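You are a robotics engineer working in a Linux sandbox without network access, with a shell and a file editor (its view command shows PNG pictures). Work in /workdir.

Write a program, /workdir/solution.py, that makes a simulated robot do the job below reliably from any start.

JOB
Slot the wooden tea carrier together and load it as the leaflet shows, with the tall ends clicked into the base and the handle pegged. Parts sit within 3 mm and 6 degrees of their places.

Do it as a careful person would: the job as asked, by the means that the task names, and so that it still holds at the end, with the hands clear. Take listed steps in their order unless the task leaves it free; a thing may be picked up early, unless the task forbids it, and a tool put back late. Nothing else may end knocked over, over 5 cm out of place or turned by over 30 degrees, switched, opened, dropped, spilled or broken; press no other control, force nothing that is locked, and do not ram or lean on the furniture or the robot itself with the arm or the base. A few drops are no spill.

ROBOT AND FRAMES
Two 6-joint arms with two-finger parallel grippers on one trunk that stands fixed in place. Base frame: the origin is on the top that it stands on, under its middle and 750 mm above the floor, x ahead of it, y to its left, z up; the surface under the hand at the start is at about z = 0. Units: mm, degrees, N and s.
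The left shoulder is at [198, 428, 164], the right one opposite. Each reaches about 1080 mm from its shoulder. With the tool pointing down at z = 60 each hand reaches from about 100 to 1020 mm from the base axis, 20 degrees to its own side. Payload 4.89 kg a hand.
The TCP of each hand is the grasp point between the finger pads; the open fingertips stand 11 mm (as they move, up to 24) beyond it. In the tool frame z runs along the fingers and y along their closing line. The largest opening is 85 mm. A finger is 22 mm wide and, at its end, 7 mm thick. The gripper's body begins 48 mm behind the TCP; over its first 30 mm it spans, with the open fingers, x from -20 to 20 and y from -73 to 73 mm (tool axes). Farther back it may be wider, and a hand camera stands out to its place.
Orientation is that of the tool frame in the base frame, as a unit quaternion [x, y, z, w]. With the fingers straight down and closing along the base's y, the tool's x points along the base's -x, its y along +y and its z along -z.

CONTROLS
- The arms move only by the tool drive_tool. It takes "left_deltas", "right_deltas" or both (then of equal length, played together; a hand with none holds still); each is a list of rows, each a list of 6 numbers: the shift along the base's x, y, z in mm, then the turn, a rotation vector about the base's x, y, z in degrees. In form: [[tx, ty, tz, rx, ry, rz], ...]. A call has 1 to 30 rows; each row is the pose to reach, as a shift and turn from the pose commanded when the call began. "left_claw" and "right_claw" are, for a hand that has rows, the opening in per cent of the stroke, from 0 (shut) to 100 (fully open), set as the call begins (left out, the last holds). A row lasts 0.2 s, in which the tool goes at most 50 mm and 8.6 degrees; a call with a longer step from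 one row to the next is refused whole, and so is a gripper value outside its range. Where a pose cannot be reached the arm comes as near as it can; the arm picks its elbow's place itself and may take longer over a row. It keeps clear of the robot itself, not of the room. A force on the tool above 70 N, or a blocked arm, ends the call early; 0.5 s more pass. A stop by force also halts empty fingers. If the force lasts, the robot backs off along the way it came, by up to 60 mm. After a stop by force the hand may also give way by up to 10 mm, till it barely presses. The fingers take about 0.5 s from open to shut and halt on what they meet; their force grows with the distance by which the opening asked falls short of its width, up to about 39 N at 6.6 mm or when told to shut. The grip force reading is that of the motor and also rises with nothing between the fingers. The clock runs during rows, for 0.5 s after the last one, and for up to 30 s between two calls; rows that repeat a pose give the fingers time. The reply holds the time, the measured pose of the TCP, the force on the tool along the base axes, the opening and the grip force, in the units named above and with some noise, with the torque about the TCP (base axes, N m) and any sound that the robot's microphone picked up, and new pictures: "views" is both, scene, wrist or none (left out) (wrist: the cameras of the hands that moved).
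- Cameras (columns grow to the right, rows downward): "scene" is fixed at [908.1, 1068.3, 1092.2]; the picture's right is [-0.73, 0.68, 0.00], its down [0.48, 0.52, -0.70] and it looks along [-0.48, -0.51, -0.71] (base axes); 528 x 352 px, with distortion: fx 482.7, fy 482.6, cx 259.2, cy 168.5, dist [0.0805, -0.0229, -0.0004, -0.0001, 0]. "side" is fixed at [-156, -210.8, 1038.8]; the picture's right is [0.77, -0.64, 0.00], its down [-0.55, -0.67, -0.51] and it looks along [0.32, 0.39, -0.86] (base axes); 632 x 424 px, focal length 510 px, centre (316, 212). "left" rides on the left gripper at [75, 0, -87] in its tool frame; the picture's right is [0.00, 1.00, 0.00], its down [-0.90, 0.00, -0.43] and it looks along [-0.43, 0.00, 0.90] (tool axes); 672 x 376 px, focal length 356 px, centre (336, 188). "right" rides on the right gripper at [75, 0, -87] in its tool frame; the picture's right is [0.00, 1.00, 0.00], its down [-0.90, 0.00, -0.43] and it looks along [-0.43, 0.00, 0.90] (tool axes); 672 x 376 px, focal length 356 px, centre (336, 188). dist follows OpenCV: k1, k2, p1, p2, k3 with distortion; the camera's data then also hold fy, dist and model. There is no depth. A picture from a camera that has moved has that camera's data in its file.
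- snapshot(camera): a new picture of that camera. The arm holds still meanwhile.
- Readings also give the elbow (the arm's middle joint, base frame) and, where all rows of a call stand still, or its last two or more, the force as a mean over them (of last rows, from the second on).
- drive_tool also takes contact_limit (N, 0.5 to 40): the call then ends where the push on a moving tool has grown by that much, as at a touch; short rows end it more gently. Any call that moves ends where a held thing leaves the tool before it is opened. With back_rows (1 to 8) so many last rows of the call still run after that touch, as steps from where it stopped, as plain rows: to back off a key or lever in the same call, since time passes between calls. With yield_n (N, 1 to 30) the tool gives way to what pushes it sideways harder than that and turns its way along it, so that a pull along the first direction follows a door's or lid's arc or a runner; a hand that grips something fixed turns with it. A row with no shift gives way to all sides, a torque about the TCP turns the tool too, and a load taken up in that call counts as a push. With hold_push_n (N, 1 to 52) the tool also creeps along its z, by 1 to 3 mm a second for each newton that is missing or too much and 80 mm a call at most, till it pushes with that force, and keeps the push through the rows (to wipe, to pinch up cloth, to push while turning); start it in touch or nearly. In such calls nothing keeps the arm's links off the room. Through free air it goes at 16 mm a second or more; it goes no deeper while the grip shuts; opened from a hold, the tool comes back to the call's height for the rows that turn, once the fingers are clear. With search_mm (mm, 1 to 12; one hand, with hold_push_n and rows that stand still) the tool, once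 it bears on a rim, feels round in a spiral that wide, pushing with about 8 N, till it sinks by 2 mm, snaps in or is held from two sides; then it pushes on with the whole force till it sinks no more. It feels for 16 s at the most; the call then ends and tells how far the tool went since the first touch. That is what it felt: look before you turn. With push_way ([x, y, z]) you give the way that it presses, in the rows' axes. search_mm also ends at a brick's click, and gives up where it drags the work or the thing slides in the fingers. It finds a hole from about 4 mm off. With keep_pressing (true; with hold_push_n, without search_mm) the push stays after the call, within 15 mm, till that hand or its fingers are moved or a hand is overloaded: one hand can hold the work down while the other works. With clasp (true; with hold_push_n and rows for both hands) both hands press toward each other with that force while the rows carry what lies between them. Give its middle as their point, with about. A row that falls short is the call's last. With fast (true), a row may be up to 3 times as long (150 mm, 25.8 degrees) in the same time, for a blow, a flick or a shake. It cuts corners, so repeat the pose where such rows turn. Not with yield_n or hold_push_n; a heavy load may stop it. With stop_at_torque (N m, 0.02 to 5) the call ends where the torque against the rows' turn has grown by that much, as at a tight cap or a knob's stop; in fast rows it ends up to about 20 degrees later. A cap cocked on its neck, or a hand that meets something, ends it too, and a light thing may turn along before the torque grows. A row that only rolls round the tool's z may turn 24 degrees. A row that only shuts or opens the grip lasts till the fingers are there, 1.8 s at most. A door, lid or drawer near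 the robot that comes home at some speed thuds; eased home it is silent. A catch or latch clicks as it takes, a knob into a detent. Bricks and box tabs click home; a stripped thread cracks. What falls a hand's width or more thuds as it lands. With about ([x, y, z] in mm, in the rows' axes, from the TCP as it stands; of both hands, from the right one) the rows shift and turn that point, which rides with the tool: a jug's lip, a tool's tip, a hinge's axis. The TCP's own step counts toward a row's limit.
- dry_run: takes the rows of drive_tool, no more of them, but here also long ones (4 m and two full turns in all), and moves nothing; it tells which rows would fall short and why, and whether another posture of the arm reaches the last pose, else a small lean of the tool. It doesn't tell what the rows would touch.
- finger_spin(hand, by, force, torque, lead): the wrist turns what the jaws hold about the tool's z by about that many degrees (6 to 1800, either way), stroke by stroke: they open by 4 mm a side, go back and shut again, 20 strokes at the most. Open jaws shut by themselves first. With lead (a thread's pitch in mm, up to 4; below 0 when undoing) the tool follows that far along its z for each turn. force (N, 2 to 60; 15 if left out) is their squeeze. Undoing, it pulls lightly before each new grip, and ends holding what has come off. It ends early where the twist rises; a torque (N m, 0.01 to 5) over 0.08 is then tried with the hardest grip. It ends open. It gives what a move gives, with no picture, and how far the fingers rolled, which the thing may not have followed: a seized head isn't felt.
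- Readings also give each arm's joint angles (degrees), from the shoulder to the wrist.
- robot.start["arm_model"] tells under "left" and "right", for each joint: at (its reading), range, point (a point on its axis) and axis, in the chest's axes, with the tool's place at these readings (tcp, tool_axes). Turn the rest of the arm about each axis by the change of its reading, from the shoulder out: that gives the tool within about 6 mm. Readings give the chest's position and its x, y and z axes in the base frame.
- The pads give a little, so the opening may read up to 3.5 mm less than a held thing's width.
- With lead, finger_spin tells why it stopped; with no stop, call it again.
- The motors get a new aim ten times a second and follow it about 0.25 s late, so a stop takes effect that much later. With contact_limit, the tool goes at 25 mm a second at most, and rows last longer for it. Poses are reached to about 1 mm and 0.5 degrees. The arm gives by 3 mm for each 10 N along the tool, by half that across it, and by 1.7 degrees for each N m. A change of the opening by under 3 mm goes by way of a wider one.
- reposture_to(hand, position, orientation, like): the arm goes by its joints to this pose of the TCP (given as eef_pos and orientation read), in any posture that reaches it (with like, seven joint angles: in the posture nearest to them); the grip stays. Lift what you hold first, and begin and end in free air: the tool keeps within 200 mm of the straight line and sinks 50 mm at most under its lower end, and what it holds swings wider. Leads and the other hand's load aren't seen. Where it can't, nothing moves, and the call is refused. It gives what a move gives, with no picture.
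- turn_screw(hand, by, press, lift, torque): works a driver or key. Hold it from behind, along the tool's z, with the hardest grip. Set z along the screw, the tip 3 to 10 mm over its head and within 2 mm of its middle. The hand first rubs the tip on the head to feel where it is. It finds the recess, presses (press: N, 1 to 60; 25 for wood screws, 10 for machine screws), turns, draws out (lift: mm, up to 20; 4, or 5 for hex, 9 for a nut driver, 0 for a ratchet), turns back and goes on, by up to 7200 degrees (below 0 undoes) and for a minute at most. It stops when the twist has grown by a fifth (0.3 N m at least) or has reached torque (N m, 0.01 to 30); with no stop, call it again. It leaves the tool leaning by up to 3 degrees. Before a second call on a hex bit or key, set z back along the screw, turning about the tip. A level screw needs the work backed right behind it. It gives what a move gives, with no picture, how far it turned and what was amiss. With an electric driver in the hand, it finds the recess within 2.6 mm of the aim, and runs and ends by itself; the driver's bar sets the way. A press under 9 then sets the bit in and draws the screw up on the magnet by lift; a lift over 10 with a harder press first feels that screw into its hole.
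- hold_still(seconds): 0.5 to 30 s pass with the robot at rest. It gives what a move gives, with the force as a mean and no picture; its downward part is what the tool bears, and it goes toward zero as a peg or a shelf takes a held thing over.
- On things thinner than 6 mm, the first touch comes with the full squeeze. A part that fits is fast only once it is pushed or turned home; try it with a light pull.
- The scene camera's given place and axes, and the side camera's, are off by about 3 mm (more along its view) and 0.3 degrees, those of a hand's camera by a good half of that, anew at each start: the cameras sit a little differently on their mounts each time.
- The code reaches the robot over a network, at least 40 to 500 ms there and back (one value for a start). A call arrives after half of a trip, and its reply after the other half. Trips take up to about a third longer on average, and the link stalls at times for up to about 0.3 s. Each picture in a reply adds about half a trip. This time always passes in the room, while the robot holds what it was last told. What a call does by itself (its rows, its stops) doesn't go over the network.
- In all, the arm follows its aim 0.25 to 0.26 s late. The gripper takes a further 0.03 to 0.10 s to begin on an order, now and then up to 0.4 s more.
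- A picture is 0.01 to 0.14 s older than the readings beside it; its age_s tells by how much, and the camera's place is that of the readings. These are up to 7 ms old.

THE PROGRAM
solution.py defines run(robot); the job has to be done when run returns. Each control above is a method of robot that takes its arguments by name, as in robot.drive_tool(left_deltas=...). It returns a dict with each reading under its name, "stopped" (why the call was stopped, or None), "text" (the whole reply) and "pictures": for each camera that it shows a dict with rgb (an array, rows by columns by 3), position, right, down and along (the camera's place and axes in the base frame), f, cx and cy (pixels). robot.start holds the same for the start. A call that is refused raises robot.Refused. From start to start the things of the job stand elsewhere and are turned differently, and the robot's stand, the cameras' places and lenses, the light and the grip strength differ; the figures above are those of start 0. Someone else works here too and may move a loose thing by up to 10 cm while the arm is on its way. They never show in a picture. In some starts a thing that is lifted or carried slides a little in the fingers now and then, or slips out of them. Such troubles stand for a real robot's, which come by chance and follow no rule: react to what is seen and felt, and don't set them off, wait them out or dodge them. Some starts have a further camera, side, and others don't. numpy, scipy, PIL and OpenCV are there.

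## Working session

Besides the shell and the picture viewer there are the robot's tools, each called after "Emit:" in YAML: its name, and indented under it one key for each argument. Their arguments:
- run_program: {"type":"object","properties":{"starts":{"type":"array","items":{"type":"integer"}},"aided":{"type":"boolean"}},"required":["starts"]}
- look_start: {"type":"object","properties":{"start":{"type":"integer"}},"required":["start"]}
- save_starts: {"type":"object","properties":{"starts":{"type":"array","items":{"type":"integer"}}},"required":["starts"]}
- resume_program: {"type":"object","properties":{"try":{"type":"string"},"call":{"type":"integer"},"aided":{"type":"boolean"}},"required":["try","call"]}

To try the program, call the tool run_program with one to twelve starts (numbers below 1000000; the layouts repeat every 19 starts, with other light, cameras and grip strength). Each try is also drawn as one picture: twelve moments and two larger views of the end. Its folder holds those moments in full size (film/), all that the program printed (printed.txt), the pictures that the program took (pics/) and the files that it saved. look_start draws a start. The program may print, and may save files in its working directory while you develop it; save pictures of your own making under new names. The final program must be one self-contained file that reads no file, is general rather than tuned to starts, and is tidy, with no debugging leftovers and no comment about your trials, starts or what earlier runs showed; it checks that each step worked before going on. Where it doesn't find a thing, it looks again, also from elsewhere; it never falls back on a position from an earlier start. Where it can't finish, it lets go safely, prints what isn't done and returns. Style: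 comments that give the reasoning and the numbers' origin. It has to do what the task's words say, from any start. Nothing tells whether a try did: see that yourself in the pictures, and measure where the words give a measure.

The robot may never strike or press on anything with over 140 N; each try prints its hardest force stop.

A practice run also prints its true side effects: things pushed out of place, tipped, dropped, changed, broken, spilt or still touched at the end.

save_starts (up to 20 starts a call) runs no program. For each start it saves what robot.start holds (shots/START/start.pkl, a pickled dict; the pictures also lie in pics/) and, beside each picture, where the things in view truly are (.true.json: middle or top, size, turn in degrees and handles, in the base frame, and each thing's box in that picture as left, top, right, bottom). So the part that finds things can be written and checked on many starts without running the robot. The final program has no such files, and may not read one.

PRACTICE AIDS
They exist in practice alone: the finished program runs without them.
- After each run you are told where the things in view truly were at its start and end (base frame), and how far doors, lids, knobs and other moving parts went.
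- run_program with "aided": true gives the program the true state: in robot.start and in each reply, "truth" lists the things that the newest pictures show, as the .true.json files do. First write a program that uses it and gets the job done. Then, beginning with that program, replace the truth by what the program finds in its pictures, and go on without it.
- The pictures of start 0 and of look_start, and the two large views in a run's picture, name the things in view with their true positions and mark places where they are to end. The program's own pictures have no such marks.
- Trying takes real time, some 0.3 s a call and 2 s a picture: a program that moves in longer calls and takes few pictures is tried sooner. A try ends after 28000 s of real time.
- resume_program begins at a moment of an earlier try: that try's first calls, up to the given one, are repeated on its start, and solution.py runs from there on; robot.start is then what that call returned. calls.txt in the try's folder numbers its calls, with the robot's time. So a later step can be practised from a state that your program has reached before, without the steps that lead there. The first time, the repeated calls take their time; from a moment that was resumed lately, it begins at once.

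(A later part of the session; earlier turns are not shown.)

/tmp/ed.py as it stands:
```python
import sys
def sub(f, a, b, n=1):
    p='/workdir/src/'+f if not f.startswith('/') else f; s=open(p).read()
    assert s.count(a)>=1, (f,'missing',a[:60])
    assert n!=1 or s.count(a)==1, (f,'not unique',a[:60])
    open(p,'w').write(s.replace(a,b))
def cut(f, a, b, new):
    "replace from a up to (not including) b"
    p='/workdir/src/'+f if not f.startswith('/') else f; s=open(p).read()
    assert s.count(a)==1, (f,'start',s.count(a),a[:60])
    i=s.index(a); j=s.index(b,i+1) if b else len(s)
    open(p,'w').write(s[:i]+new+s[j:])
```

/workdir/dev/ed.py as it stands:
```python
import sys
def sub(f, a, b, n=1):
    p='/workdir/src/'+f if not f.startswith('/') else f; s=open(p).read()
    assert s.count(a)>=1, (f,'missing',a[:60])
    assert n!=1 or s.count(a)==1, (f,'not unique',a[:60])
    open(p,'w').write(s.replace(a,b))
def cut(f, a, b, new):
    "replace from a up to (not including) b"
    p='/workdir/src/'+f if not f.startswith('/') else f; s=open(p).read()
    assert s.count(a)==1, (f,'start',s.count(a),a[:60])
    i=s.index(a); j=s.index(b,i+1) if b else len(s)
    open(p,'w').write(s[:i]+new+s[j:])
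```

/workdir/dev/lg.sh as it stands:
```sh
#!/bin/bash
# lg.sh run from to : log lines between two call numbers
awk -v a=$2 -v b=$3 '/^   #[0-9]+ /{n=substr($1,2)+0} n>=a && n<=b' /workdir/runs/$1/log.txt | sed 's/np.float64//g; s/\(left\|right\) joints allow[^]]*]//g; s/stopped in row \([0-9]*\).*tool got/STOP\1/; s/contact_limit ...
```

Emit:
run_program:
  starts: [38,39,40,41,42,43,44,47,49,52,53,54]
  aided: true

```text
start 38: the program ran to its end; ended at 1357 s after 737 calls; force stops 0; side effects: none; picture: runs/028_start38/film.png
truly, at the start (base frame, mm): grooved base middle [302.0, 192.0, 9.0], turned -91.0 degrees; cross board middle [357.0, 466.0, 31.0], turned -101.0 degrees; cross board middle [350.0, 427.0, 31.0], turned -101.0 degrees; centre board middle [400.0, -144.0, 26.0], turned -91.0 degrees; side rail middle [440.0, -145.0, 26.0], turned -91.0 degrees; side rail middle [480.0, -146.0, 26.0], turned -91.0 degrees; handle bar middle [335.0, 623.0, 31.0], turned 0.0 degrees; locking peg middle [148.0, 664.0, 25.0], turned -89.0 degrees; flowered tea cup middle [62.0, 114.0, 34.0], turned 114.0 degrees; flowered tea cup middle [150.0, -116.0, 34.0], turned 163.0 degrees; flowered tea cup middle [103.0, 213.0, 34.0], turned 177.0 degrees; flowered tea cup middle [290.0, -8.0, 34.0], turned 3.0 degrees; steel creamer middle [177.0, -272.0, 37.0], turned -113.0 degrees; blue sugar pot middle [311.0, -220.0, 29.0], turned 146.0 degrees; blue pot lid middle [70.0, 561.0, 14.0], turned -144.0 degrees; tall end board middle [365.0, 506.0, 72.0], turned -101.0 degrees
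truly, at the end (base frame, mm): grooved base middle [301.0, 191.0, 9.0], turned -91.0 degrees; cross board middle [301.0, 153.0, 34.0], turned -91.0 degrees; cross board middle [302.0, 229.0, 34.0], turned -91.0 degrees; centre board middle [301.0, 191.0, 39.0], turned -91.0 degrees; side rail middle [227.0, 192.0, 39.0], turned -91.0 degrees; side rail middle [376.0, 190.0, 39.0], turned -91.0 degrees; handle bar middle [301.0, 191.0, 122.0], turned -91.0 degrees; locking peg middle [303.0, 321.0, 130.0], turned 86.0 degrees; locking peg middle [299.0, 61.0, 130.0], turned 77.0 degrees; flowered tea cup middle [337.0, 114.0, 52.0], turned 52.0 degrees; flowered tea cup middle [264.0, 116.0, 52.0], turned -134.0 degrees; flowered tea cup middle [340.0, 267.0, 52.0], turned 85.0 degrees; flowered tea cup middle [266.0, 268.0, 52.0], turned 30.0 degrees; steel creamer middle [264.0, 191.0, 55.0], turned -91.0 degrees; blue sugar pot middle [339.0, 190.0, 47.0], turned 146.0 degrees; blue pot lid middle [338.0, 190.0, 83.0], turned 170.0 degrees
#325 mend handle bar 0.79
#380 mend handle bar 0.82
#401 mend tall end 0.00
#409 mend tall end 0.00
#567 Trouble: the cup is not where it was.
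#639 mend sugar pot 0.56
#737 The carrier is assembled and loaded.

start 39: the program crashed; ended at 440 s after 235 calls; force stops 0; side effects: none; picture: runs/028_start39/film.png
truly, at the start (base frame, mm): grooved base middle [304.0, -84.0, 9.0], turned -89.0 degrees; cross board middle [304.0, 176.0, 31.0], turned -96.0 degrees; cross board middle [300.0, 136.0, 31.0], turned -96.0 degrees; centre board middle [376.0, -382.0, 26.0], turned -93.0 degrees; side rail middle [416.0, -384.0, 26.0], turned -93.0 degrees; side rail middle [456.0, -386.0, 26.0], turned -93.0 degrees; handle bar middle [405.0, 323.0, 31.0], turned 2.0 degrees; locking peg middle [97.0, 280.0, 25.0], turned 148.0 degrees; locking peg middle [483.0, 101.0, 25.0], turned 111.0 degrees; flowered tea cup middle [226.0, -330.0, 34.0], turned -170.0 degrees; flowered tea cup middle [123.0, -259.0, 34.0], turned 112.0 degrees; flowered tea cup middle [455.0, -109.0, 34.0], turned 154.0 degrees; flowered tea cup middle [550.0, -402.0, 34.0], turned 60.0 degrees; steel creamer middle [135.0, -84.0, 37.0], turned -62.0 degrees; blue sugar pot middle [183.0, -529.0, 29.0], turned -85.0 degrees; blue pot lid middle [19.0, 125.0, 14.0], turned -91.0 degrees
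truly, at the end (base frame, mm): grooved base middle [303.0, -84.0, 9.0], turned -90.0 degrees; cross board middle [304.0, -122.0, 34.0], turned -90.0 degrees; cross board middle [303.0, -46.0, 34.0], turned -90.0 degrees; centre board middle [304.0, -84.0, 39.0], turned -89.0 degrees; side rail middle [487.0, -399.0, 18.0], turned -62.0 degrees; side rail middle [377.0, -84.0, 39.0], turned -90.0 degrees; handle bar middle [405.0, 323.0, 31.0], turned 2.0 degrees; locking peg middle [97.0, 280.0, 25.0], turned 148.0 degrees; locking peg middle [483.0, 101.0, 25.0], turned 111.0 degrees; flowered tea cup middle [226.0, -330.0, 34.0], turned -170.0 degrees; flowered tea cup middle [123.0, -259.0, 34.0], turned 112.0 degrees; flowered tea cup middle [455.0, -109.0, 34.0], turned 154.0 degrees; flowered tea cup middle [550.0, -402.0, 34.0], turned 60.0 degrees; steel creamer middle [135.0, -84.0, 37.0], turned -62.0 degrees; blue sugar pot middle [183.0, -529.0, 29.0], turned -85.0 degrees; blue pot lid middle [19.0, 125.0, 14.0], turned -91.0 degrees
#235 Trouble: the side rail slipped out of the right hand.
#235 Not done: side rail not in its place, handle bar not in its place, peg not in its place, peg not in its place,
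Traceback (most recent call last):
  File "solution.py", line 2650, in run
    try: _run(robot)
         ~~~~^^^^^^^
  File "solution.py", line 2522, in run
    job.work()
    ~~~~~~~~^^
  File "solution.py", line 2485, in work
    self.step()
    ~~~~~~~~~^^
  File "solution.py", line 2581, in <lambda>
    f = getattr(cls, name); setattr(cls, name, lambda *a, **k: g(f, *a, **k))
                                                               ~^^^^^^^^^^^^
  File "solution.py", line 2585, in _
    Counting.it.job = s; save_state(s); log(f'== step at #{s.rig.robot.n} real {time.time() - s.rig.robot.t0:.0f}s cpu {time.process_time():.0f}s'); return f(s)
                                                                                                                                                            ~^^^
  File "solution.py", line 2320, in step
    self.eyes.find_again(self.lost[0])
    ~~~~~~~~~~~~~~~~~~~~^^^^^^^^^^^^^^
  File "solution.py", line 1634, in find_again
    kit = next(kit for kit in KITS if kit.shape is first.shape)
StopIteration

start 40: the program ran to its end; ended at 1193 s after 678 calls; force stops 0; side effects: none; picture: runs/028_start40/film.png
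truly, at the start (base frame, mm): grooved base middle [323.0, 100.0, 9.0], turned -25.0 degrees; cross board middle [355.0, 372.0, 31.0], turned -89.0 degrees; cross board middle [356.0, 332.0, 31.0], turned -89.0 degrees; centre board middle [373.0, -220.0, 26.0], turned -88.0 degrees; side rail middle [413.0, -218.0, 26.0], turned -88.0 degrees; side rail middle [452.0, -217.0, 26.0], turned -88.0 degrees; handle bar middle [330.0, 555.0, 31.0], turned 10.0 degrees; locking peg middle [163.0, 320.0, 25.0], turned 167.0 degrees; locking peg middle [496.0, 349.0, 25.0], turned -51.0 degrees; flowered tea cup middle [96.0, -75.0, 34.0], turned -42.0 degrees; flowered tea cup middle [102.0, 130.0, 34.0], turned -59.0 degrees; flowered tea cup middle [224.0, -170.0, 34.0], turned -85.0 degrees; flowered tea cup middle [582.0, -254.0, 34.0], turned 132.0 degrees; steel creamer middle [-21.0, -222.0, 37.0], turned -143.0 degrees; blue sugar pot middle [201.0, -333.0, 29.0], turned 59.0 degrees; blue pot lid middle [14.0, 253.0, 14.0], turned 159.0 degrees
truly, at the end (base frame, mm): grooved base middle [323.0, 100.0, 9.0], turned -25.0 degrees; cross board middle [289.0, 116.0, 34.0], turned 155.0 degrees; cross board middle [357.0, 84.0, 34.0], turned 155.0 degrees; centre board middle [323.0, 100.0, 39.0], turned -25.0 degrees; side rail middle [291.0, 33.0, 39.0], turned -25.0 degrees; side rail middle [354.0, 167.0, 39.0], turned -25.0 degrees; handle bar middle [322.0, 100.0, 122.0], turned 155.0 degrees; locking peg middle [440.0, 46.0, 130.0], turned 52.0 degrees; locking peg middle [205.0, 155.0, 130.0], turned -153.0 degrees; flowered tea cup middle [408.0, 101.0, 52.0], turned -83.0 degrees; flowered tea cup middle [376.0, 33.0, 52.0], turned -40.0 degrees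; flowered tea cup middle [270.0, 165.0, 52.0], turned -64.0 degrees; flowered tea cup middle [239.0, 98.0, 52.0], turned -118.0 degrees; steel creamer middle [308.0, 66.0, 55.0], turned -26.0 degrees; blue sugar pot middle [338.0, 134.0, 47.0], turned 108.0 degrees; blue pot lid middle [339.0, 134.0, 83.0], turned 29.0 degrees
#678 The carrier is assembled and loaded.

start 41: the program ran to its end; ended at 1086 s after 670 calls; force stops 0; side effects: none; picture: runs/028_start41/film.png
truly, at the start (base frame, mm): grooved base middle [314.0, 90.0, 9.0], turned -88.0 degrees; cross board middle [358.0, 371.0, 31.0], turned -79.0 degrees; cross board middle [365.0, 332.0, 31.0], turned -79.0 degrees; centre board middle [397.0, -207.0, 26.0], turned -86.0 degrees; side rail middle [437.0, -204.0, 26.0], turned -86.0 degrees; side rail middle [477.0, -201.0, 26.0], turned -86.0 degrees; handle bar middle [429.0, 524.0, 31.0], turned -1.0 degrees; locking peg middle [85.0, 258.0, 25.0], turned 144.0 degrees; locking peg middle [251.0, 613.0, 25.0], turned 105.0 degrees; flowered tea cup middle [223.0, -93.0, 34.0], turned -89.0 degrees; flowered tea cup middle [151.0, 20.0, 34.0], turned -177.0 degrees; flowered tea cup middle [306.0, -295.0, 34.0], turned -7.0 degrees; flowered tea cup middle [89.0, -113.0, 34.0], turned -20.0 degrees; steel creamer middle [275.0, -176.0, 37.0], turned -162.0 degrees; blue sugar pot middle [206.0, -280.0, 29.0], turned 157.0 degrees; blue pot lid middle [126.0, 195.0, 14.0], turned 56.0 degrees
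truly, at the end (base frame, mm): grooved base middle [314.0, 90.0, 9.0], turned -88.0 degrees; cross board middle [315.0, 52.0, 34.0], turned 92.0 degrees; cross board middle [312.0, 128.0, 34.0], turned 92.0 degrees; centre board middle [314.0, 90.0, 39.0], turned -88.0 degrees; side rail middle [239.0, 88.0, 39.0], turned -88.0 degrees; side rail middle [387.0, 93.0, 39.0], turned -88.0 degrees; handle bar middle [313.0, 91.0, 122.0], turned -88.0 degrees; locking peg middle [318.0, -39.0, 130.0], turned 70.0 degrees; locking peg middle [309.0, 221.0, 130.0], turned 17.0 degrees; flowered tea cup middle [274.0, 165.0, 52.0], turned -40.0 degrees; flowered tea cup middle [354.0, 16.0, 52.0], turned 171.0 degrees; flowered tea cup middle [281.0, 14.0, 52.0], turned 54.0 degrees; flowered tea cup middle [347.0, 168.0, 52.0], turned -3.0 degrees; steel creamer middle [276.0, 88.0, 55.0], turned -88.0 degrees; blue sugar pot middle [351.0, 92.0, 47.0], turned 173.0 degrees; blue pot lid middle [350.0, 92.0, 83.0], turned 43.0 degrees
#643 mend lid 0.57
#670 The carrier is assembled and loaded.

start 42: the program ran to its end; ended at 1560 s after 813 calls; force stops 0; side effects: none; picture: runs/028_start42/film.png
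truly, at the start (base frame, mm): grooved base middle [326.0, 105.0, 9.0], turned -77.0 degrees; cross board middle [337.0, 386.0, 31.0], turned -91.0 degrees; cross board middle [336.0, 346.0, 31.0], turned -91.0 degrees; centre board middle [380.0, -205.0, 26.0], turned -90.0 degrees; side rail middle [420.0, -205.0, 26.0], turned -90.0 degrees; side rail middle [460.0, -205.0, 26.0], turned -90.0 degrees; handle bar middle [299.0, 561.0, 31.0], turned -8.0 degrees; locking peg middle [526.0, 339.0, 25.0], turned -69.0 degrees; locking peg middle [130.0, 168.0, 25.0], turned -147.0 degrees; flowered tea cup middle [177.0, -163.0, 34.0], turned 167.0 degrees; flowered tea cup middle [89.0, 80.0, 34.0], turned 112.0 degrees; flowered tea cup middle [272.0, -168.0, 34.0], turned 19.0 degrees; flowered tea cup middle [261.0, -402.0, 34.0], turned 49.0 degrees; steel creamer middle [177.0, -312.0, 37.0], turned -79.0 degrees; blue sugar pot middle [566.0, -257.0, 29.0], turned 58.0 degrees; blue pot lid middle [15.0, 267.0, 14.0], turned -133.0 degrees
truly, at the end (base frame, mm): grooved base middle [321.0, 103.0, 9.0], turned -78.0 degrees; cross board middle [329.0, 66.0, 34.0], turned -78.0 degrees; cross board middle [312.0, 140.0, 34.0], turned -78.0 degrees; centre board middle [320.0, 102.0, 39.0], turned -78.0 degrees; side rail middle [248.0, 87.0, 39.0], turned -78.0 degrees; side rail middle [393.0, 118.0, 39.0], turned -78.0 degrees; handle bar middle [320.0, 103.0, 122.0], turned -78.0 degrees; locking peg middle [292.0, 230.0, 130.0], turned -72.0 degrees; locking peg middle [348.0, -24.0, 130.0], turned -120.0 degrees; flowered tea cup middle [300.0, 22.0, 52.0], turned -166.0 degrees; flowered tea cup middle [269.0, 169.0, 52.0], turned 53.0 degrees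; flowered tea cup middle [342.0, 184.0, 52.0], turned 50.0 degrees; flowered tea cup middle [372.0, 37.0, 52.0], turned 46.0 degrees; steel creamer middle [285.0, 94.0, 55.0], turned -78.0 degrees; blue sugar pot middle [357.0, 110.0, 47.0], turned 74.0 degrees; blue pot lid middle [356.0, 110.0, 83.0], turned -61.0 degrees
#652 mend cup 0.72
#781 mend lid 0.57
#813 The carrier is assembled and loaded.

start 43: the program ran to its end; ended at 1195 s after 705 calls; force stops 0; side effects: none; picture: runs/028_start43/film.png
truly, at the start (base frame, mm): grooved base middle [341.0, -7.0, 9.0], turned 83.0 degrees; cross board middle [368.0, 271.0, 31.0], turned -101.0 degrees; cross board middle [360.0, 232.0, 31.0], turned -101.0 degrees; centre board middle [347.0, -313.0, 26.0], turned -86.0 degrees; side rail middle [387.0, -310.0, 26.0], turned -86.0 degrees; side rail middle [427.0, -307.0, 26.0], turned -86.0 degrees; handle bar middle [350.0, 450.0, 31.0], turned 10.0 degrees; locking peg middle [221.0, 275.0, 25.0], turned -125.0 degrees; locking peg middle [134.0, 231.0, 25.0], turned 142.0 degrees; flowered tea cup middle [108.0, -188.0, 34.0], turned 53.0 degrees; flowered tea cup middle [227.0, -320.0, 34.0], turned 66.0 degrees; flowered tea cup middle [107.0, -99.0, 34.0], turned 82.0 degrees; flowered tea cup middle [242.0, -430.0, 34.0], turned -131.0 degrees; steel creamer middle [586.0, -328.0, 37.0], turned 82.0 degrees; blue sugar pot middle [112.0, -301.0, 29.0], turned 178.0 degrees; blue pot lid middle [111.0, 83.0, 14.0], turned -76.0 degrees
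truly, at the end (base frame, mm): grooved base middle [341.0, -6.0, 9.0], turned 82.0 degrees; cross board middle [347.0, 31.0, 34.0], turned -98.0 degrees; cross board middle [336.0, -44.0, 34.0], turned 82.0 degrees; centre board middle [342.0, -7.0, 39.0], turned -98.0 degrees; side rail middle [415.0, -17.0, 39.0], turned -98.0 degrees; side rail middle [268.0, 3.0, 39.0], turned -98.0 degrees; handle bar middle [341.0, -5.0, 122.0], turned 82.0 degrees; locking peg middle [324.0, -134.0, 130.0], turned 139.0 degrees; locking peg middle [358.0, 123.0, 130.0], turned 91.0 degrees; flowered tea cup middle [367.0, -86.0, 52.0], turned 32.0 degrees; flowered tea cup middle [295.0, -78.0, 52.0], turned 120.0 degrees; flowered tea cup middle [389.0, 64.0, 52.0], turned 119.0 degrees; flowered tea cup middle [316.0, 73.0, 52.0], turned -64.0 degrees; steel creamer middle [306.0, -1.0, 55.0], turned -97.0 degrees; blue sugar pot middle [379.0, -11.0, 47.0], turned 75.0 degrees; blue pot lid middle [378.0, -11.0, 83.0], turned -145.0 degrees
#136 Trouble: the cross board does not go into its place as it is held.
#661 Trouble: the lid is not where it was.
#705 The carrier is assembled and loaded.

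start 44: the program crashed; ended at 113 s after 57 calls; force stops 0; side effects: none; picture: runs/028_start44/film.png
truly, at the start (base frame, mm): grooved base middle [377.0, -11.0, 9.0], turned 88.0 degrees; cross board middle [371.0, 278.0, 31.0], turned -82.0 degrees; cross board middle [376.0, 239.0, 31.0], turned -82.0 degrees; centre board middle [338.0, -327.0, 26.0], turned -90.0 degrees; side rail middle [378.0, -327.0, 26.0], turned -90.0 degrees; side rail middle [418.0, -327.0, 26.0], turned -90.0 degrees; handle bar middle [325.0, 420.0, 31.0], turned 0.0 degrees; locking peg middle [168.0, 48.0, 25.0], turned -142.0 degrees; locking peg middle [410.0, 492.0, 25.0], turned 170.0 degrees; flowered tea cup middle [9.0, -257.0, 34.0], turned -106.0 degrees; flowered tea cup middle [68.0, -140.0, 34.0], turned -42.0 degrees; flowered tea cup middle [203.0, -69.0, 34.0], turned -94.0 degrees; flowered tea cup middle [236.0, -261.0, 34.0], turned -142.0 degrees; steel creamer middle [126.0, -278.0, 37.0], turned 73.0 degrees; blue sugar pot middle [228.0, -536.0, 29.0], turned 155.0 degrees; blue pot lid middle [108.0, 267.0, 14.0], turned -45.0 degrees
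truly, at the end (base frame, mm): grooved base middle [377.0, -11.0, 9.0], turned 88.0 degrees; cross board middle [371.0, 278.0, 31.0], turned -82.0 degrees; cross board middle [376.0, 239.0, 31.0], turned -82.0 degrees; centre board middle [338.0, -327.0, 26.0], turned -90.0 degrees; side rail middle [378.0, -327.0, 26.0], turned -90.0 degrees; side rail middle [418.0, -327.0, 26.0], turned -90.0 degrees; handle bar middle [325.0, 420.0, 31.0], turned 0.0 degrees; locking peg middle [168.0, 48.0, 25.0], turned -142.0 degrees; locking peg middle [410.0, 492.0, 25.0], turned 170.0 degrees; flowered tea cup middle [9.0, -257.0, 34.0], turned -106.0 degrees; flowered tea cup middle [68.0, -140.0, 34.0], turned -42.0 degrees; flowered tea cup middle [203.0, -69.0, 34.0], turned -94.0 degrees; flowered tea cup middle [236.0, -261.0, 34.0], turned -142.0 degrees; steel creamer middle [126.0, -278.0, 37.0], turned 73.0 degrees; blue sugar pot middle [228.0, -536.0, 29.0], turned 155.0 degrees; blue pot lid middle [108.0, 267.0, 14.0], turned -45.0 degrees
#57 Trouble: the tall end slipped out of the left hand.
#57 Not done: tall end not in its place, tall end not in its place, cross board not in its place, cross board not 
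Traceback (most recent call last):
  File "solution.py", line 2650, in run
    try: _run(robot)
         ~~~~^^^^^^^
  File "solution.py", line 2522, in run
    job.work()
    ~~~~~~~~^^
  File "solution.py", line 2485, in work
    self.step()
    ~~~~~~~~~^^
  File "solution.py", line 2581, in <lambda>
    f = getattr(cls, name); setattr(cls, name, lambda *a, **k: g(f, *a, **k))
                                                               ~^^^^^^^^^^^^
  File "solution.py", line 2585, in _
    Counting.it.job = s; save_state(s); log(f'== step at #{s.rig.robot.n} real {time.time() - s.rig.robot.t0:.0f}s cpu {time.process_time():.0f}s'); return f(s)
                                                                                                                                                            ~^^^
  File "solution.py", line 2320, in step
    self.eyes.find_again(self.lost[0])
    ~~~~~~~~~~~~~~~~~~~~^^^^^^^^^^^^^^
  File "solution.py", line 1634, in find_again
    kit = next(kit for kit in KITS if kit.shape is first.shape)
StopIteration

start 47: the program ran to its end; ended at 1352 s after 642 calls; force stops 0; side effects: none; picture: runs/028_start47/film.png
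truly, at the start (base frame, mm): grooved base middle [293.0, 81.0, 9.0], turned -6.0 degrees; cross board middle [381.0, 387.0, 31.0], turned -91.0 degrees; cross board middle [380.0, 347.0, 31.0], turned -91.0 degrees; centre board middle [372.0, -206.0, 26.0], turned -95.0 degrees; side rail middle [412.0, -209.0, 26.0], turned -95.0 degrees; side rail middle [451.0, -213.0, 26.0], turned -95.0 degrees; handle bar middle [340.0, 527.0, 31.0], turned -1.0 degrees; locking peg middle [166.0, 220.0, 25.0], turned -71.0 degrees; locking peg middle [473.0, 575.0, 25.0], turned 99.0 degrees; flowered tea cup middle [194.0, -100.0, 34.0], turned 99.0 degrees; flowered tea cup middle [137.0, -236.0, 34.0], turned 69.0 degrees; flowered tea cup middle [291.0, -123.0, 34.0], turned -4.0 degrees; flowered tea cup middle [638.0, -206.0, 34.0], turned -180.0 degrees; steel creamer middle [232.0, -230.0, 37.0], turned 176.0 degrees; blue sugar pot middle [225.0, -318.0, 29.0], turned -85.0 degrees; blue pot lid middle [79.0, 228.0, 14.0], turned -24.0 degrees
truly, at the end (base frame, mm): grooved base middle [292.0, 81.0, 9.0], turned -6.0 degrees; cross board middle [330.0, 78.0, 34.0], turned 174.0 degrees; cross board middle [255.0, 86.0, 34.0], turned 174.0 degrees; centre board middle [293.0, 82.0, 39.0], turned -6.0 degrees; side rail middle [285.0, 8.0, 39.0], turned -6.0 degrees; side rail middle [301.0, 155.0, 39.0], turned -6.0 degrees; handle bar middle [292.0, 82.0, 122.0], turned 174.0 degrees; locking peg middle [163.0, 96.0, 130.0], turned -167.0 degrees; locking peg middle [422.0, 68.0, 130.0], turned -12.0 degrees; flowered tea cup middle [364.0, 37.0, 52.0], turned 138.0 degrees; flowered tea cup middle [220.0, 127.0, 52.0], turned 92.0 degrees; flowered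 tea cup middle [213.0, 53.0, 52.0], turned 7.0 degrees; flowered tea cup middle [371.0, 110.0, 52.0], turned 160.0 degrees; steel creamer middle [288.0, 46.0, 55.0], turned -7.0 degrees; blue sugar pot middle [296.0, 118.0, 47.0], turned -17.0 degrees; blue pot lid middle [296.0, 118.0, 83.0], turned -137.0 degrees
#564 Trouble: the left hand fell short of [ 232. -230.  101.].
#642 The carrier is assembled and loaded.

start 49: the program ran to its end; ended at 867 s after 479 calls; force stops 0; side effects: none; picture: runs/028_start49/film.png
truly, at the start (base frame, mm): grooved base middle [175.0, 143.0, 9.0], turned 98.0 degrees; cross board middle [313.0, 410.0, 31.0], turned -93.0 degrees; cross board middle [311.0, 370.0, 31.0], turned -93.0 degrees; centre board middle [342.0, -157.0, 26.0], turned -96.0 degrees; side rail middle [382.0, -161.0, 26.0], turned -96.0 degrees; side rail middle [421.0, -166.0, 26.0], turned -96.0 degrees; handle bar middle [328.0, 566.0, 31.0], turned 1.0 degrees; locking peg middle [103.0, 524.0, 25.0], turned 63.0 degrees; locking peg middle [270.0, 620.0, 25.0], turned -176.0 degrees; flowered tea cup middle [-10.0, -110.0, 34.0], turned -111.0 degrees; flowered tea cup middle [241.0, -64.0, 34.0], turned -86.0 degrees; flowered tea cup middle [365.0, 69.0, 34.0], turned 47.0 degrees; flowered tea cup middle [152.0, -154.0, 34.0], turned -100.0 degrees; steel creamer middle [117.0, -276.0, 37.0], turned 156.0 degrees; blue sugar pot middle [204.0, -293.0, 29.0], turned -104.0 degrees; blue pot lid middle [-67.0, 222.0, 14.0], turned 83.0 degrees
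truly, at the end (base frame, mm): grooved base middle [221.0, 129.0, 9.0], turned 73.0 degrees; cross board middle [232.0, 166.0, 34.0], turned -107.0 degrees; cross board middle [211.0, 93.0, 34.0], turned -107.0 degrees; centre board middle [221.0, 130.0, 39.0], turned -107.0 degrees; side rail middle [150.0, 151.0, 39.0], turned -107.0 degrees; side rail middle [293.0, 108.0, 39.0], turned -107.0 degrees; handle bar middle [222.0, 130.0, 122.0], turned -106.0 degrees; locking peg middle [103.0, 524.0, 25.0], turned 63.0 degrees; locking peg middle [186.0, 6.0, 130.0], turned 62.0 degrees; flowered tea cup middle [-10.0, -110.0, 34.0], turned -111.0 degrees; flowered tea cup middle [241.0, -64.0, 34.0], turned -86.0 degrees; flowered tea cup middle [365.0, 69.0, 34.0], turned 47.0 degrees; flowered tea cup middle [152.0, -154.0, 34.0], turned -100.0 degrees; steel creamer middle [117.0, -276.0, 37.0], turned 156.0 degrees; blue sugar pot middle [204.0, -293.0, 29.0], turned -104.0 degrees; blue pot lid middle [-67.0, 222.0, 14.0], turned 83.0 degrees
#94 The carrier is drawn to where the arms have room.
#393 Trouble: the left hand fell short of [111. 531.  81.].
#404 Trouble: the left hand fell short of [111. 532.  81.].
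#478 Giving up: the left hand fell short of [111. 531.  84.].
#479 Not done: peg not in its place, cup not in its place, cup not in its place, cup not in its place, cup not in i

start 52: the program ran to its end; ended at 1317 s after 659 calls; force stops 0; side effects: none; picture: runs/028_start52/film.png
truly, at the start (base frame, mm): grooved base middle [252.0, 162.0, 9.0], turned -8.0 degrees; cross board middle [325.0, 426.0, 31.0], turned -90.0 degrees; cross board middle [325.0, 386.0, 31.0], turned -90.0 degrees; centre board middle [334.0, -191.0, 26.0], turned -87.0 degrees; side rail middle [374.0, -189.0, 26.0], turned -87.0 degrees; side rail middle [414.0, -187.0, 26.0], turned -87.0 degrees; handle bar middle [316.0, 574.0, 31.0], turned -1.0 degrees; locking peg middle [11.0, 229.0, 25.0], turned 175.0 degrees; locking peg middle [197.0, 426.0, 25.0], turned -113.0 degrees; flowered tea cup middle [201.0, -45.0, 34.0], turned 125.0 degrees; flowered tea cup middle [217.0, -250.0, 34.0], turned -71.0 degrees; flowered tea cup middle [-10.0, -230.0, 34.0], turned 96.0 degrees; flowered tea cup middle [96.0, -111.0, 34.0], turned -79.0 degrees; steel creamer middle [88.0, -264.0, 37.0], turned -61.0 degrees; blue sugar pot middle [201.0, -157.0, 29.0], turned -164.0 degrees; blue pot lid middle [36.0, 99.0, 14.0], turned -163.0 degrees
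truly, at the end (base frame, mm): grooved base middle [248.0, 155.0, 9.0], turned -7.0 degrees; cross board middle [210.0, 159.0, 34.0], turned 173.0 degrees; cross board middle [285.0, 150.0, 34.0], turned 173.0 degrees; centre board middle [248.0, 155.0, 39.0], turned -7.0 degrees; side rail middle [238.0, 81.0, 39.0], turned -7.0 degrees; side rail middle [257.0, 229.0, 39.0], turned -7.0 degrees; handle bar middle [246.0, 154.0, 122.0], turned 173.0 degrees; locking peg middle [117.0, 170.0, 130.0], turned -132.0 degrees; locking peg middle [375.0, 138.0, 130.0], turned 90.0 degrees; flowered tea cup middle [328.0, 181.0, 52.0], turned -150.0 degrees; flowered tea cup middle [318.0, 109.0, 52.0], turned -35.0 degrees; flowered tea cup middle [168.0, 127.0, 52.0], turned 43.0 degrees; flowered tea cup middle [177.0, 201.0, 52.0], turned -53.0 degrees; steel creamer middle [243.0, 118.0, 55.0], turned -7.0 degrees; blue sugar pot middle [252.0, 191.0, 47.0], turned -169.0 degrees; blue pot lid middle [252.0, 191.0, 83.0], turned -156.0 degrees
#563 Trouble: the right hand fell short of [ -92. -256.  642.].
#564 Trouble: the right hand fell short of [ -41. -220.  642.].
#637 mend creamer 0.55
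#659 The carrier is assembled and loaded.

start 53: the program ran to its end; ended at 778 s after 380 calls; force stops 0; side effects: carrier end is still touched; picture: runs/028_start53/film.png
truly, at the start (base frame, mm): grooved base middle [295.0, 200.0, 9.0], turned -90.0 degrees; cross board middle [387.0, 475.0, 31.0], turned -98.0 degrees; cross board middle [382.0, 435.0, 31.0], turned -98.0 degrees; centre board middle [385.0, -101.0, 26.0], turned -96.0 degrees; side rail middle [425.0, -105.0, 26.0], turned -96.0 degrees; side rail middle [464.0, -109.0, 26.0], turned -96.0 degrees; handle bar middle [325.0, 620.0, 31.0], turned 0.0 degrees; locking peg middle [102.0, 270.0, 25.0], turned 158.0 degrees; locking peg middle [461.0, 329.0, 25.0], turned -134.0 degrees; flowered tea cup middle [122.0, 217.0, 34.0], turned 178.0 degrees; flowered tea cup middle [211.0, 13.0, 34.0], turned -107.0 degrees; flowered tea cup middle [465.0, 263.0, 34.0], turned 176.0 degrees; flowered tea cup middle [206.0, -295.0, 34.0], turned 113.0 degrees; steel creamer middle [87.0, 88.0, 37.0], turned 103.0 degrees; blue sugar pot middle [220.0, -84.0, 29.0], turned -141.0 degrees; blue pot lid middle [294.0, 726.0, 14.0], turned 57.0 degrees
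truly, at the end (base frame, mm): grooved base middle [520.0, 403.0, 55.0], turned 75.0 degrees; cross board middle [384.0, 477.0, 31.0], turned -97.0 degrees; cross board middle [381.0, 435.0, 31.0], turned -97.0 degrees; centre board middle [385.0, -101.0, 26.0], turned -96.0 degrees; side rail middle [425.0, -105.0, 26.0], turned -96.0 degrees; side rail middle [464.0, -109.0, 26.0], turned -96.0 degrees; handle bar middle [325.0, 620.0, 31.0], turned 0.0 degrees; locking peg middle [102.0, 270.0, 25.0], turned 158.0 degrees; locking peg middle [461.0, 329.0, 25.0], turned -134.0 degrees; flowered tea cup middle [122.0, 217.0, 34.0], turned 178.0 degrees; flowered tea cup middle [211.0, 13.0, 34.0], turned -107.0 degrees; flowered tea cup middle [461.0, 262.0, 38.0], turned -179.0 degrees; flowered tea cup middle [206.0, -295.0, 34.0], turned 113.0 degrees; steel creamer middle [87.0, 88.0, 37.0], turned 103.0 degrees; blue sugar pot middle [220.0, -84.0, 29.0], turned -141.0 degrees; blue pot lid middle [294.0, 726.0, 14.0], turned 57.0 degrees
#98 Trouble: the tall end does not go into its place as it is held.
#104 Trouble: the base is not where it was.
#132 Trouble: a base is nowhere to be seen.
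#168 Trouble: the base is not where it was.
#222 Trouble: a base is nowhere to be seen.
#247 Trouble: the tall end does not go into its place as it is held.
#362 Giving up: a base is nowhere to be seen.
#368 Trouble: the end rack is not where it was.
#372 Trouble: the end rack is not where it was.
#380 Not done: tall end not in its place, cross board not in its place, cross board not in its place, centre board

start 54: the program ran to its end; ended at 1291 s after 778 calls; force stops 0; side effects: none; picture: runs/028_start54/film.png
truly, at the start (base frame, mm): grooved base middle [302.0, 202.0, 9.0], turned 177.0 degrees; cross board middle [277.0, 429.0, 31.0], turned -94.0 degrees; cross board middle [274.0, 389.0, 31.0], turned -94.0 degrees; centre board middle [326.0, -163.0, 26.0], turned -90.0 degrees; side rail middle [366.0, -163.0, 26.0], turned -90.0 degrees; side rail middle [406.0, -163.0, 26.0], turned -90.0 degrees; handle bar middle [273.0, 573.0, 31.0], turned 2.0 degrees; locking peg middle [1.0, 284.0, 25.0], turned -38.0 degrees; locking peg middle [419.0, 375.0, 25.0], turned 112.0 degrees; flowered tea cup middle [200.0, 40.0, 34.0], turned 88.0 degrees; flowered tea cup middle [367.0, 32.0, 34.0], turned 7.0 degrees; flowered tea cup middle [481.0, -235.0, 34.0], turned 28.0 degrees; flowered tea cup middle [84.0, -300.0, 34.0], turned 155.0 degrees; steel creamer middle [244.0, -136.0, 37.0], turned -133.0 degrees; blue sugar pot middle [152.0, -127.0, 29.0], turned 139.0 degrees; blue pot lid middle [147.0, 641.0, 14.0], turned 88.0 degrees
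truly, at the end (base frame, mm): grooved base middle [307.0, 174.0, 9.0], turned -178.0 degrees; cross board middle [270.0, 173.0, 34.0], turned 2.0 degrees; cross board middle [346.0, 175.0, 34.0], turned 2.0 degrees; centre board middle [308.0, 174.0, 39.0], turned 2.0 degrees; side rail middle [310.0, 100.0, 39.0], turned 2.0 degrees; side rail middle [305.0, 248.0, 39.0], turned 2.0 degrees; handle bar middle [309.0, 174.0, 122.0], turned -178.0 degrees; locking peg middle [439.0, 178.0, 130.0], turned -141.0 degrees; locking peg middle [179.0, 169.0, 130.0], turned 40.0 degrees; flowered tea cup middle [230.0, 209.0, 52.0], turned 134.0 degrees; flowered tea cup middle [382.0, 213.0, 52.0], turned 71.0 degrees; flowered tea cup middle [385.0, 138.0, 52.0], turned 75.0 degrees; flowered tea cup middle [84.0, -300.0, 34.0], turned 155.0 degrees; steel creamer middle [244.0, -136.0, 37.0], turned -133.0 degrees; blue sugar pot middle [152.0, -127.0, 29.0], turned 139.0 degrees; blue pot lid middle [147.0, 641.0, 14.0], turned 88.0 degrees
#75 The carrier is drawn to where the arms have room.
#778 Trouble: no hand can bring the cup to its place.
#778 Trouble: no hand can bring the cup to its place.
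#778 Giving up: no hand can bring the cup to its place.
#778 Not done: cup not in its place, sugar pot not in its place, creamer not in its place, lid not in its place.
```

```bash
cd /workdir
dev/lg.sh 028_start53 45 106 190
```

```text
 #45 t97 l 6 [374.4 395.8 284.1] F [0.3 0.7 0. ] gap 8.2 
== step at #45 real 128s cpu 17s
 #46 t100 l 10 [294.8 85.4 284.1] F [ 0.7 -0.3 -1.1] gap 8.2 
 #47 snap left
 confirm base True [0.4 0.3 0.4] 0.92
 #48 t103 l 9 [295.7 86.7 150.7] F [-0.1 -0.4 -1.5] gap 8.2 
 #49 t106 r 14 [294.8 -31.1 233. ] F [ 0.1 0.2 -0.6] gap 85.3 
 #50 snap right
 #51 snap left
 measured m51 tall end 2 slip [-0.1 -0.1 -0.7 -0.1 0.4 -0.1] host [-0.1 0.8 0.1 -0. ] sup [55 56] goal [-0.7 -0.6 25.2 0.2 -0.4 0.1] 
 #52 t108 l 3 {'cl': 2.5} [294.1 86.8 140.5] F [ 0.3 -0.6 -1.1] gap 8.2 
 #53 t109 l 2 [294.3 86.8 140. ] F [-0.3 -0.9 -0.5] gap 8.2 
 #54 t110 l 2 [294.5 86.4 141.1] F [-0.9 0.1 -0.8] gap 8.2 
 #55 t111 l 2 [294.6 86.5 140.6] F [ 0.2 -0.7 -1. ] gap 8.2 
 #56 t113 l 12 {'cl': 5} [293.8 86. 126.6] F [-1. 0. -2.] gap 8.2 heard: snap STOP10
 #57 t115 l 5 {'hold_push_n': 16, 'push_way': [0, 0, -1]} [294.2 86.2 126.6] F [-5.5 0.2 16. ] gap 8.2 
 lower True [ 0.9 0.9 0.9 0.1 -0.4 0.2]
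 #58 t116 l 1 {'left_claw': 18.823529411764707} [294.2 86.2 126.6] F [ 0.5 -0.4 -0.1] gap 16.3 
 #59 t118 l 6 [294.4 87. 151.2] F [ 0. 0. -0.2] gap 16.3 
 #60 t119 l 3 [292.1 86.6 186.5] F [ 0.3 -0.1 -1.2] gap 16.3 
>> The tall end is in its place.
== step at #60 real 149s cpu 17s
GRASP tall end [392.1 515.3 5. 172.4 0. -0. ] left grip [ -0. 0. 118. 180. 0. 180.] to base [114. 0. 8. 90. 0. 0.] drop 0
 #61 t120 l 1 {'left_claw': 28.235294117647058} [292.2 86.5 186.4] F [0.2 0. 0.9] gap 24.7 
 #62 t124 r 14 [ 195.2 -241.8 640.1] F [-0.1 -0.1 0.6] gap 85.3 
 #63 t127 l 13 [389.5 515.3 186.1] F [-0.3 -0.7 -0.2] gap 24.7 
 #64 snap left
 confirm end rack True [ 0.5 0.5 -0.1] 0.77
 #65 t128 l 3 [391.1 515.6 167.9] F [ 0. -0.9 -0.6] gap 24.7 
 #66 snap left
 confirm end rack True [ 0.2 -0. 0. ] 0.77
 #67 t129 l 2 [391.3 514.3 173.7] F [-0.2 -0.1 -0.1] gap 24.7 
 #68 t130 l 2 [391.5 514.4 173.6] F [ 0.6 -0.2 0.5] gap 24.7 
 #69 t131 l 2 [392.2 515.1 174.8] F [-0.3 0.3 0.9] gap 24.7 
 #70 t134 l 13 {'cl': 5} [392.9 514.9 124.8] F [-0.6 0.1 -0.4] gap 24.7 
 #71 t135 l 1 {'left_claw': 0.0} [392.9 514.9 124.8] F [ 1. -0.6 0.4] gap 8.0 
 grasped at [391.7 515. 5. 172.3 0. -0.1] hold off [1.2 0. 1. 0. 0.1 0. ]
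 #72 t137 l 4 [392.6 514.9 144.8] F [ 0.3 -0.1 -0.8] gap 8.5 
 #73 t138 l 6 [393.2 514.2 281. ] F [-0.3 -0.2 -0.5] gap 8.0 
== step at #73 real 162s cpu 18s
 #74 t141 l 8 [295.1 314. 280.9] F [ 0.6 0. -0.7] gap 8.0 
 #75 snap left
 confirm base True [ 0.1 0.1 -0.1] 0.84
 #76 t144 l 9 [295.4 314.2 147.9] F [-3.7 -3. 4.4] gap 8.0 heard: snap
 #77 t148 r 18 [292.8 196.8 230.6] F [-0.3 -0.3 -1. ] gap 85.3 
 #78 snap right
 #79 snap left
 measured m79 tall end 2 slip [ 0.5 -0. 20.6 0.1 -0.4 -0.1] host [ 0.2 0.1 -0.6 -0.3] sup [62 57] goal [ 0.1 0.1 0.1 0.5 -0.5 0.1] 
 #80 t149 l 3 {'cl': 2.5} [295.5 314.5 147.9] F [ 0.2 -0.4 -1.8] gap 8.0 STOP1
 lower False [-0. -0.4 0.1 0.5 -0.6 0.1]
 #81 t150 l 2 {'cl': 6} [297.4 317.2 162.2] F [ 0.9 0.2 -5.3] gap 8.4 
 #82 t152 l 2 {'cl': 6} [296.9 316. 171.4] F [-0.6 0.7 -6.6] gap 9.3 
 #83 t152 l 1 [296.9 316. 171.4] F [-0.5 0.6 -6.4] gap 9.3 
 #84 t153 r 1 [294.1 198.5 232.4] F [-1. 0.9 0. ] gap 85.3 
 #85 snap right
 #86 snap left
 measured m86 tall end 2 slip [-7.4 -0. -2.5 -0.1 0.1 -0. ] host [-1.8 -6.3 -0.9 -0.5] sup [ 4 38] goal [ 0.3 4.2 27.1 0.3 -0.1 0.6] 
 #87 t155 l 4 {'cl': 2.5} [297.4 315.4 159.3] F [ 0.1 0.2 -4.3] gap 8.4 
 #88 t156 l 2 [297.2 313.8 158.9] F [-0.2 -0.4 -5.7] gap 8.4 
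 #89 t158 l 12 {'cl': 5} [296.3 312.7 149.1] F [ 1.5 0.7 -5. ] gap 8.1 STOP8
 #90 t176 l 2 {'hold_push_n': 16, 'push_way': [0, 0, -1], 'search_mm': 3} [294.3 313.2 148.2] F [-2.2 -1.9 1.6] gap 8.1 the left tool went since the first touch: [-2.8, 0.5, -0.1]
 lower False [-3.9 -1.5 3.9 -1.3 0.5 -0.4]
 #91 t176 l 2 {'cl': 6} [297.4 313.8 157.4] F [-0.9 1. -5.8] gap 8.3 
 #92 t178 l 2 {'cl': 6} [297.5 314.3 166.4] F [-0.4 -0.1 -6.4] gap 8.6 
 #93 t178 l 1 [298. 314.2 166.3] F [ 0.9 -0.3 -5.6] gap 8.6 
 #94 t179 r 1 [303.1 197.2 230.2] F [-0.4 0.5 -0.3] gap 85.3 
 #95 snap right
 #96 snap left
 measured m96 tall end 2 slip [ 3.7 -0.1 -12.9 0.1 1.1 0. ] host [6.5 1.3 3.8 0. ] sup [10 21] goal [-3. -4.6 30.7 0.9 0.7 0.1] 
 #97 t181 l 5 {'cl': 2.5} [299.2 317.3 157.6] F [ 0.7 0.6 -4.5] gap 8.4 STOP5
 lower False [-0.9 -2.6 21.8 0.7 0.3 -0.4]
 #98 t182 l 1 {'cl': 6} [299.2 318.3 159.7] F [ 0.5 0. -5.3] gap 8.4 
>> Trouble: the tall end does not go into its place as it is held.
 #99 t188 l 17 {'cl': 8} [298.6 317.6 290.5] F [-1.5 -1. -8.2] gap 12.1 
== step at #99 real 220s cpu 19s
 #100 t192 r 17 [ 81.3 -197.3 644.2] F [ 0.5 -0.6 -0.4] gap 85.3 
 #101 t193 l 1 [299. 319.3 290.3] F [-0.4 0.5 -5.6] gap 13.0 
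 #102 snap left
 confirm base False [0. 0. 0.] 0.0
 #103 t196 r 13 [268. 98.7 375.2] F [0.6 0.2 1. ] gap 85.3 
 #104 snap right
 confirm base False [0. 0. 0.] 0.04
>> Trouble: the base is not where it was.
== step at #104 real 229s cpu 20s
 #105 t199 r 11 [325.3 140.1 414.7] F [-1.1 0.1 0.1] gap 85.3 
 #106 snap right
```

```bash
cd /workdir && dev/lg.sh 028_start39 229 236 150; dev/lg.sh 028_start44 52 58 150; dev/lg.sh 028_start49 386 393 260; dev/lg.sh 028_start47 560 564 300;  dev/lg.sh 028_start52 561 566 300; grep -a "^393\|^ *393" runs/028_start49/calls.txt | cut -c1-300
```

```text
 #229 t431 r 2 [ 416.6 -384.1 80.2] F [-0.1 1.7 -0.2] gap 23.8 
 #230 t432 r 2 [ 416.7 -383.9 79. ] F [-0.1 0.2 -0.7] gap 23.8 
 #231 t434 r 9 {'cl': 5} [ 416.2 -384.7 44.2] F [ 0. -0.1 0.1] gap 23.8 
 #232 t436 r 1 {'right_claw': 0.0} [ 416.3 -384.6 44.4] F [-0.7 -0.2 0.9] gap 7.9 
 grasped at [ 416.4 -383.8 5. -93.4 -0. -0.1] hold off [-0.8 0. -0.7 0. 0.1 0. ]
 #233 t437 r 4 [ 416.9 -384.9 64.8] F [-0.4 -0.1 -0.8] gap 7.9 
 #234 t439 r 6 [ 415.5 -383.8 201.6] F [-0.2 0.1 -0.4] gap 3.2 heard: thud
== step at #234 real 443s cpu 29s
 #235 t440 l 1 [142.9 211.9 644.1] F [-0.8 0.5 0.6] gap 85.1 stopped in row 1 (right hand): the held thing left the tool; the commanded pose is now th
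>> Trouble: the side rail slipped out of the right hand.
== step at #235 real 444s cpu 29s
>> Not done: side rail not in its place, handle bar not in its place, peg not in its place, peg not in its place, cup not in its place, cup not in its
== end at #235 real 444s cpu 29s
 #52 t103 l 2 [364.7 318.9 173.7] F [ 0.3 -0.7 0.5] gap 23.7 
 #53 t106 l 13 {'cl': 5} [365. 319.2 122.4] F [ 0.4 -0.5 0.2] gap 23.7 
 #54 t107 l 1 {'left_claw': 0.0} [364.9 319.2 122.5] F [ 0.6 0.2 -0.3] gap 8.1 
 grasped at [364.7 317.9 5. 7.3 0. -0.3] hold off [ 0.4 0. -1. 0. 0.1 0. ]
 #55 t109 l 4 [365.1 319.3 143. ] F [ 0.6 -0.7 -0.2] gap 8.1 
 #56 t110 l 6 [363.9 319. 283.2] F [-0.2 -0.6 -1.3] gap 8.1 
== step at #56 real 152s cpu 15s
 #57 t113 l 8 [383.4 104.9 283.9] F [0.7 0. 0.4] gap 0.0 heard: thud
>> Trouble: the tall end slipped out of the left hand.
== step at #57 real 156s cpu 15s
>> Not done: tall end not in its place, tall end not in its place, cross board not in its place, cross board not in its place, centre board not in its
== end at #57 real 156s cpu 15s
 #386 snap left
 #387 snap right
 error c387 handle bar 2 0.48 [1.3 0.3 0.5 0.4] sup 0.69 TRUE [ 1.2 -0.7 113. ] tilt 0 yaw 1 mine-true [-0.1 0.9 0.5] tilt 0.1
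>> The peg is in its place.
== step at #387 real 714s cpu 59s
GRASP peg [102.9 523.2 -0. 0. 0. 0. ] left grip [ 12.2 0. 51.7 180. -45. 180. ] to handle bar [130. 0. -10. 0. 0. 0.] drop 11
 #388 t684 l 1 {'left_claw': 37.64705882352941} [185.7 6.5 191.2] F [-0.7 0. 0.7] gap 32.1 
 #389 t689 r 20 [ 140.9 -211.1 639.3] F [-0.7 0.9 0.2] gap 15.9 
 #390 t693 l 17 [331.6 396.5 285.4] F [0.3 0.3 0.7] gap 32.1 
 #391 t697 l 16 [111.2 532.5 189.6] F [-0.6 -0.7 0.5] gap 32.1 
 #392 snap left
 confirm peg True [-0. -0.6 0. ] 0.62
 #393 t698 l 6 [111.3 528.1 103.6] F [ 0.2 0. -0.1] gap 32.1 left hand out of reach, approached as far as the arm can: row 5 (row 5: the arm would meet the robot's body; short by 10.0 mm and 0.0 degrees) 
>> Trouble: the left hand fell short of [111. 531. 81.].
 #560 t1180 l 1 {'left_claw': 71.76470588235294} [131.6 122.5 337.9] F [-0.6 -0.5 -0.3] gap 60.8 
 #561 t1185 r 18 [ 17.8 -199.6 641.7] F [ 0.8 -1.3 -0.1] gap 13.0 
 #562 t1188 l 12 [ 232.8 -229.9 185.5] F [-0.3 0.5 0.6] gap 60.8 
 #563 snap left
 confirm creamer True [ -0.1 0.8 144.8] 0.62
 #564 t1193 l 26 [ 232.2 -228.3 185.1] F [0.5 0.7 0.8] gap 60.8 left hand out of reach, approached as far as the arm can: row 14 (row 14: joint 6 at its end (1 is at the shoulder); short by 1.0 mm and 7.0 degrees) 
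>> Trouble: the left hand fell short of [ 232. -230. 101.].
== step at #564 real 1100s cpu 109s
GRASP creamer [ 231.6 -229.8 0. 164.1 -0. -0. ] left grip [ 0. -0. 74.7 -0. 0. 180. ] to base [ 0. 37. 18. 90. 0. 0.] drop 0
 #561 snap left
 error c561 sugar pot 2 0.16 [ 0.3 -0.4 0.1 -0. ] sup 0.76 TRUE [ 0.3 -37.2 38. ] tilt 0 yaw 18 mine-true [-0.7 0.1 0. ] tilt 0.1
>> The sugar pot is in its place.
== step at #561 real 1079s cpu 89s
GRASP creamer [ 90.5 -264.7 0. -150.1 -0. 0. ] left grip [ 0. -0. 74.7 -0. 0. 180. ] to base [ 0. 37. 18. 90. 0. 0.] drop 0
 #562 t1134 l 1 {'left_claw': 71.76470588235294} [ 96.9 240.5 337.8] F [-0.7 -0.3 0.3] gap 61.6 
 #563 t1139 r 25 [-33.9 -36.8 593.2] F [ 0.2 -0.2 0.1] gap 13.1 right hand out of reach, approached as far as the arm can: row 19 (row 19: the arm would meet the robot's body; short by 26.0 mm and 2.0 degrees) 
>> Trouble: the right hand fell short of [ -92. -256. 642.].
== step at #563 real 1083s cpu 89s
GRASP creamer [ 90.5 -264.7 0. -150.1 -0. 0. ] left grip [ -0. 0. 74.7 180. 0. 180. ] to base [ 0. 37. 18. 90. 0. 0.] drop 0
 #564 t1140 r 7 [-33.9 -39.7 592.8] F [-0.2 0.4 0.3] gap 13.1 right hand out of reach, approached as far as the arm can: row 1 (row 1: the arm would meet the robot's body; short by 6.0 mm and 0.0 degrees) 
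>> Trouble: the right hand fell short of [ -41. -220. 642.].
== step at #564 real 1084s cpu 90s
GRASP creamer [ 90.5 -264.7 0. -150.1 -0. 0. ] left grip [ 0. -0. 74.7 -0. 0. 180. ] to base [ 0. 37. 18. 90. 0. 0.] drop 0
 #565 t1144 r 8 [-33.9 -39.7 592.8] F [-1. 1. -0.9] gap 13.1 right hand out of reach, approached as far as the arm can: row 1 (row 1: the arm would meet the robot's body; short by 9.0 mm and 1.0 degrees) 
>> Trouble: the right hand fell short of [ -92. -256. 642.].
== step at #565 real 1089s cpu 92s
GRASP creamer [ 90.5 -264.7 0. -150.1 -0. 0. ] left grip [ -0. 0. 74.7 180. 0. 180. ] to base [ 0. 37. 18. 90. 0. 0.] drop 0
 #566 t1149 r 7 [ -40.7 -220.5 640.8] F [-0.1 0.3 0.3] gap 13.1 
393 698.4 s drive_tool
```

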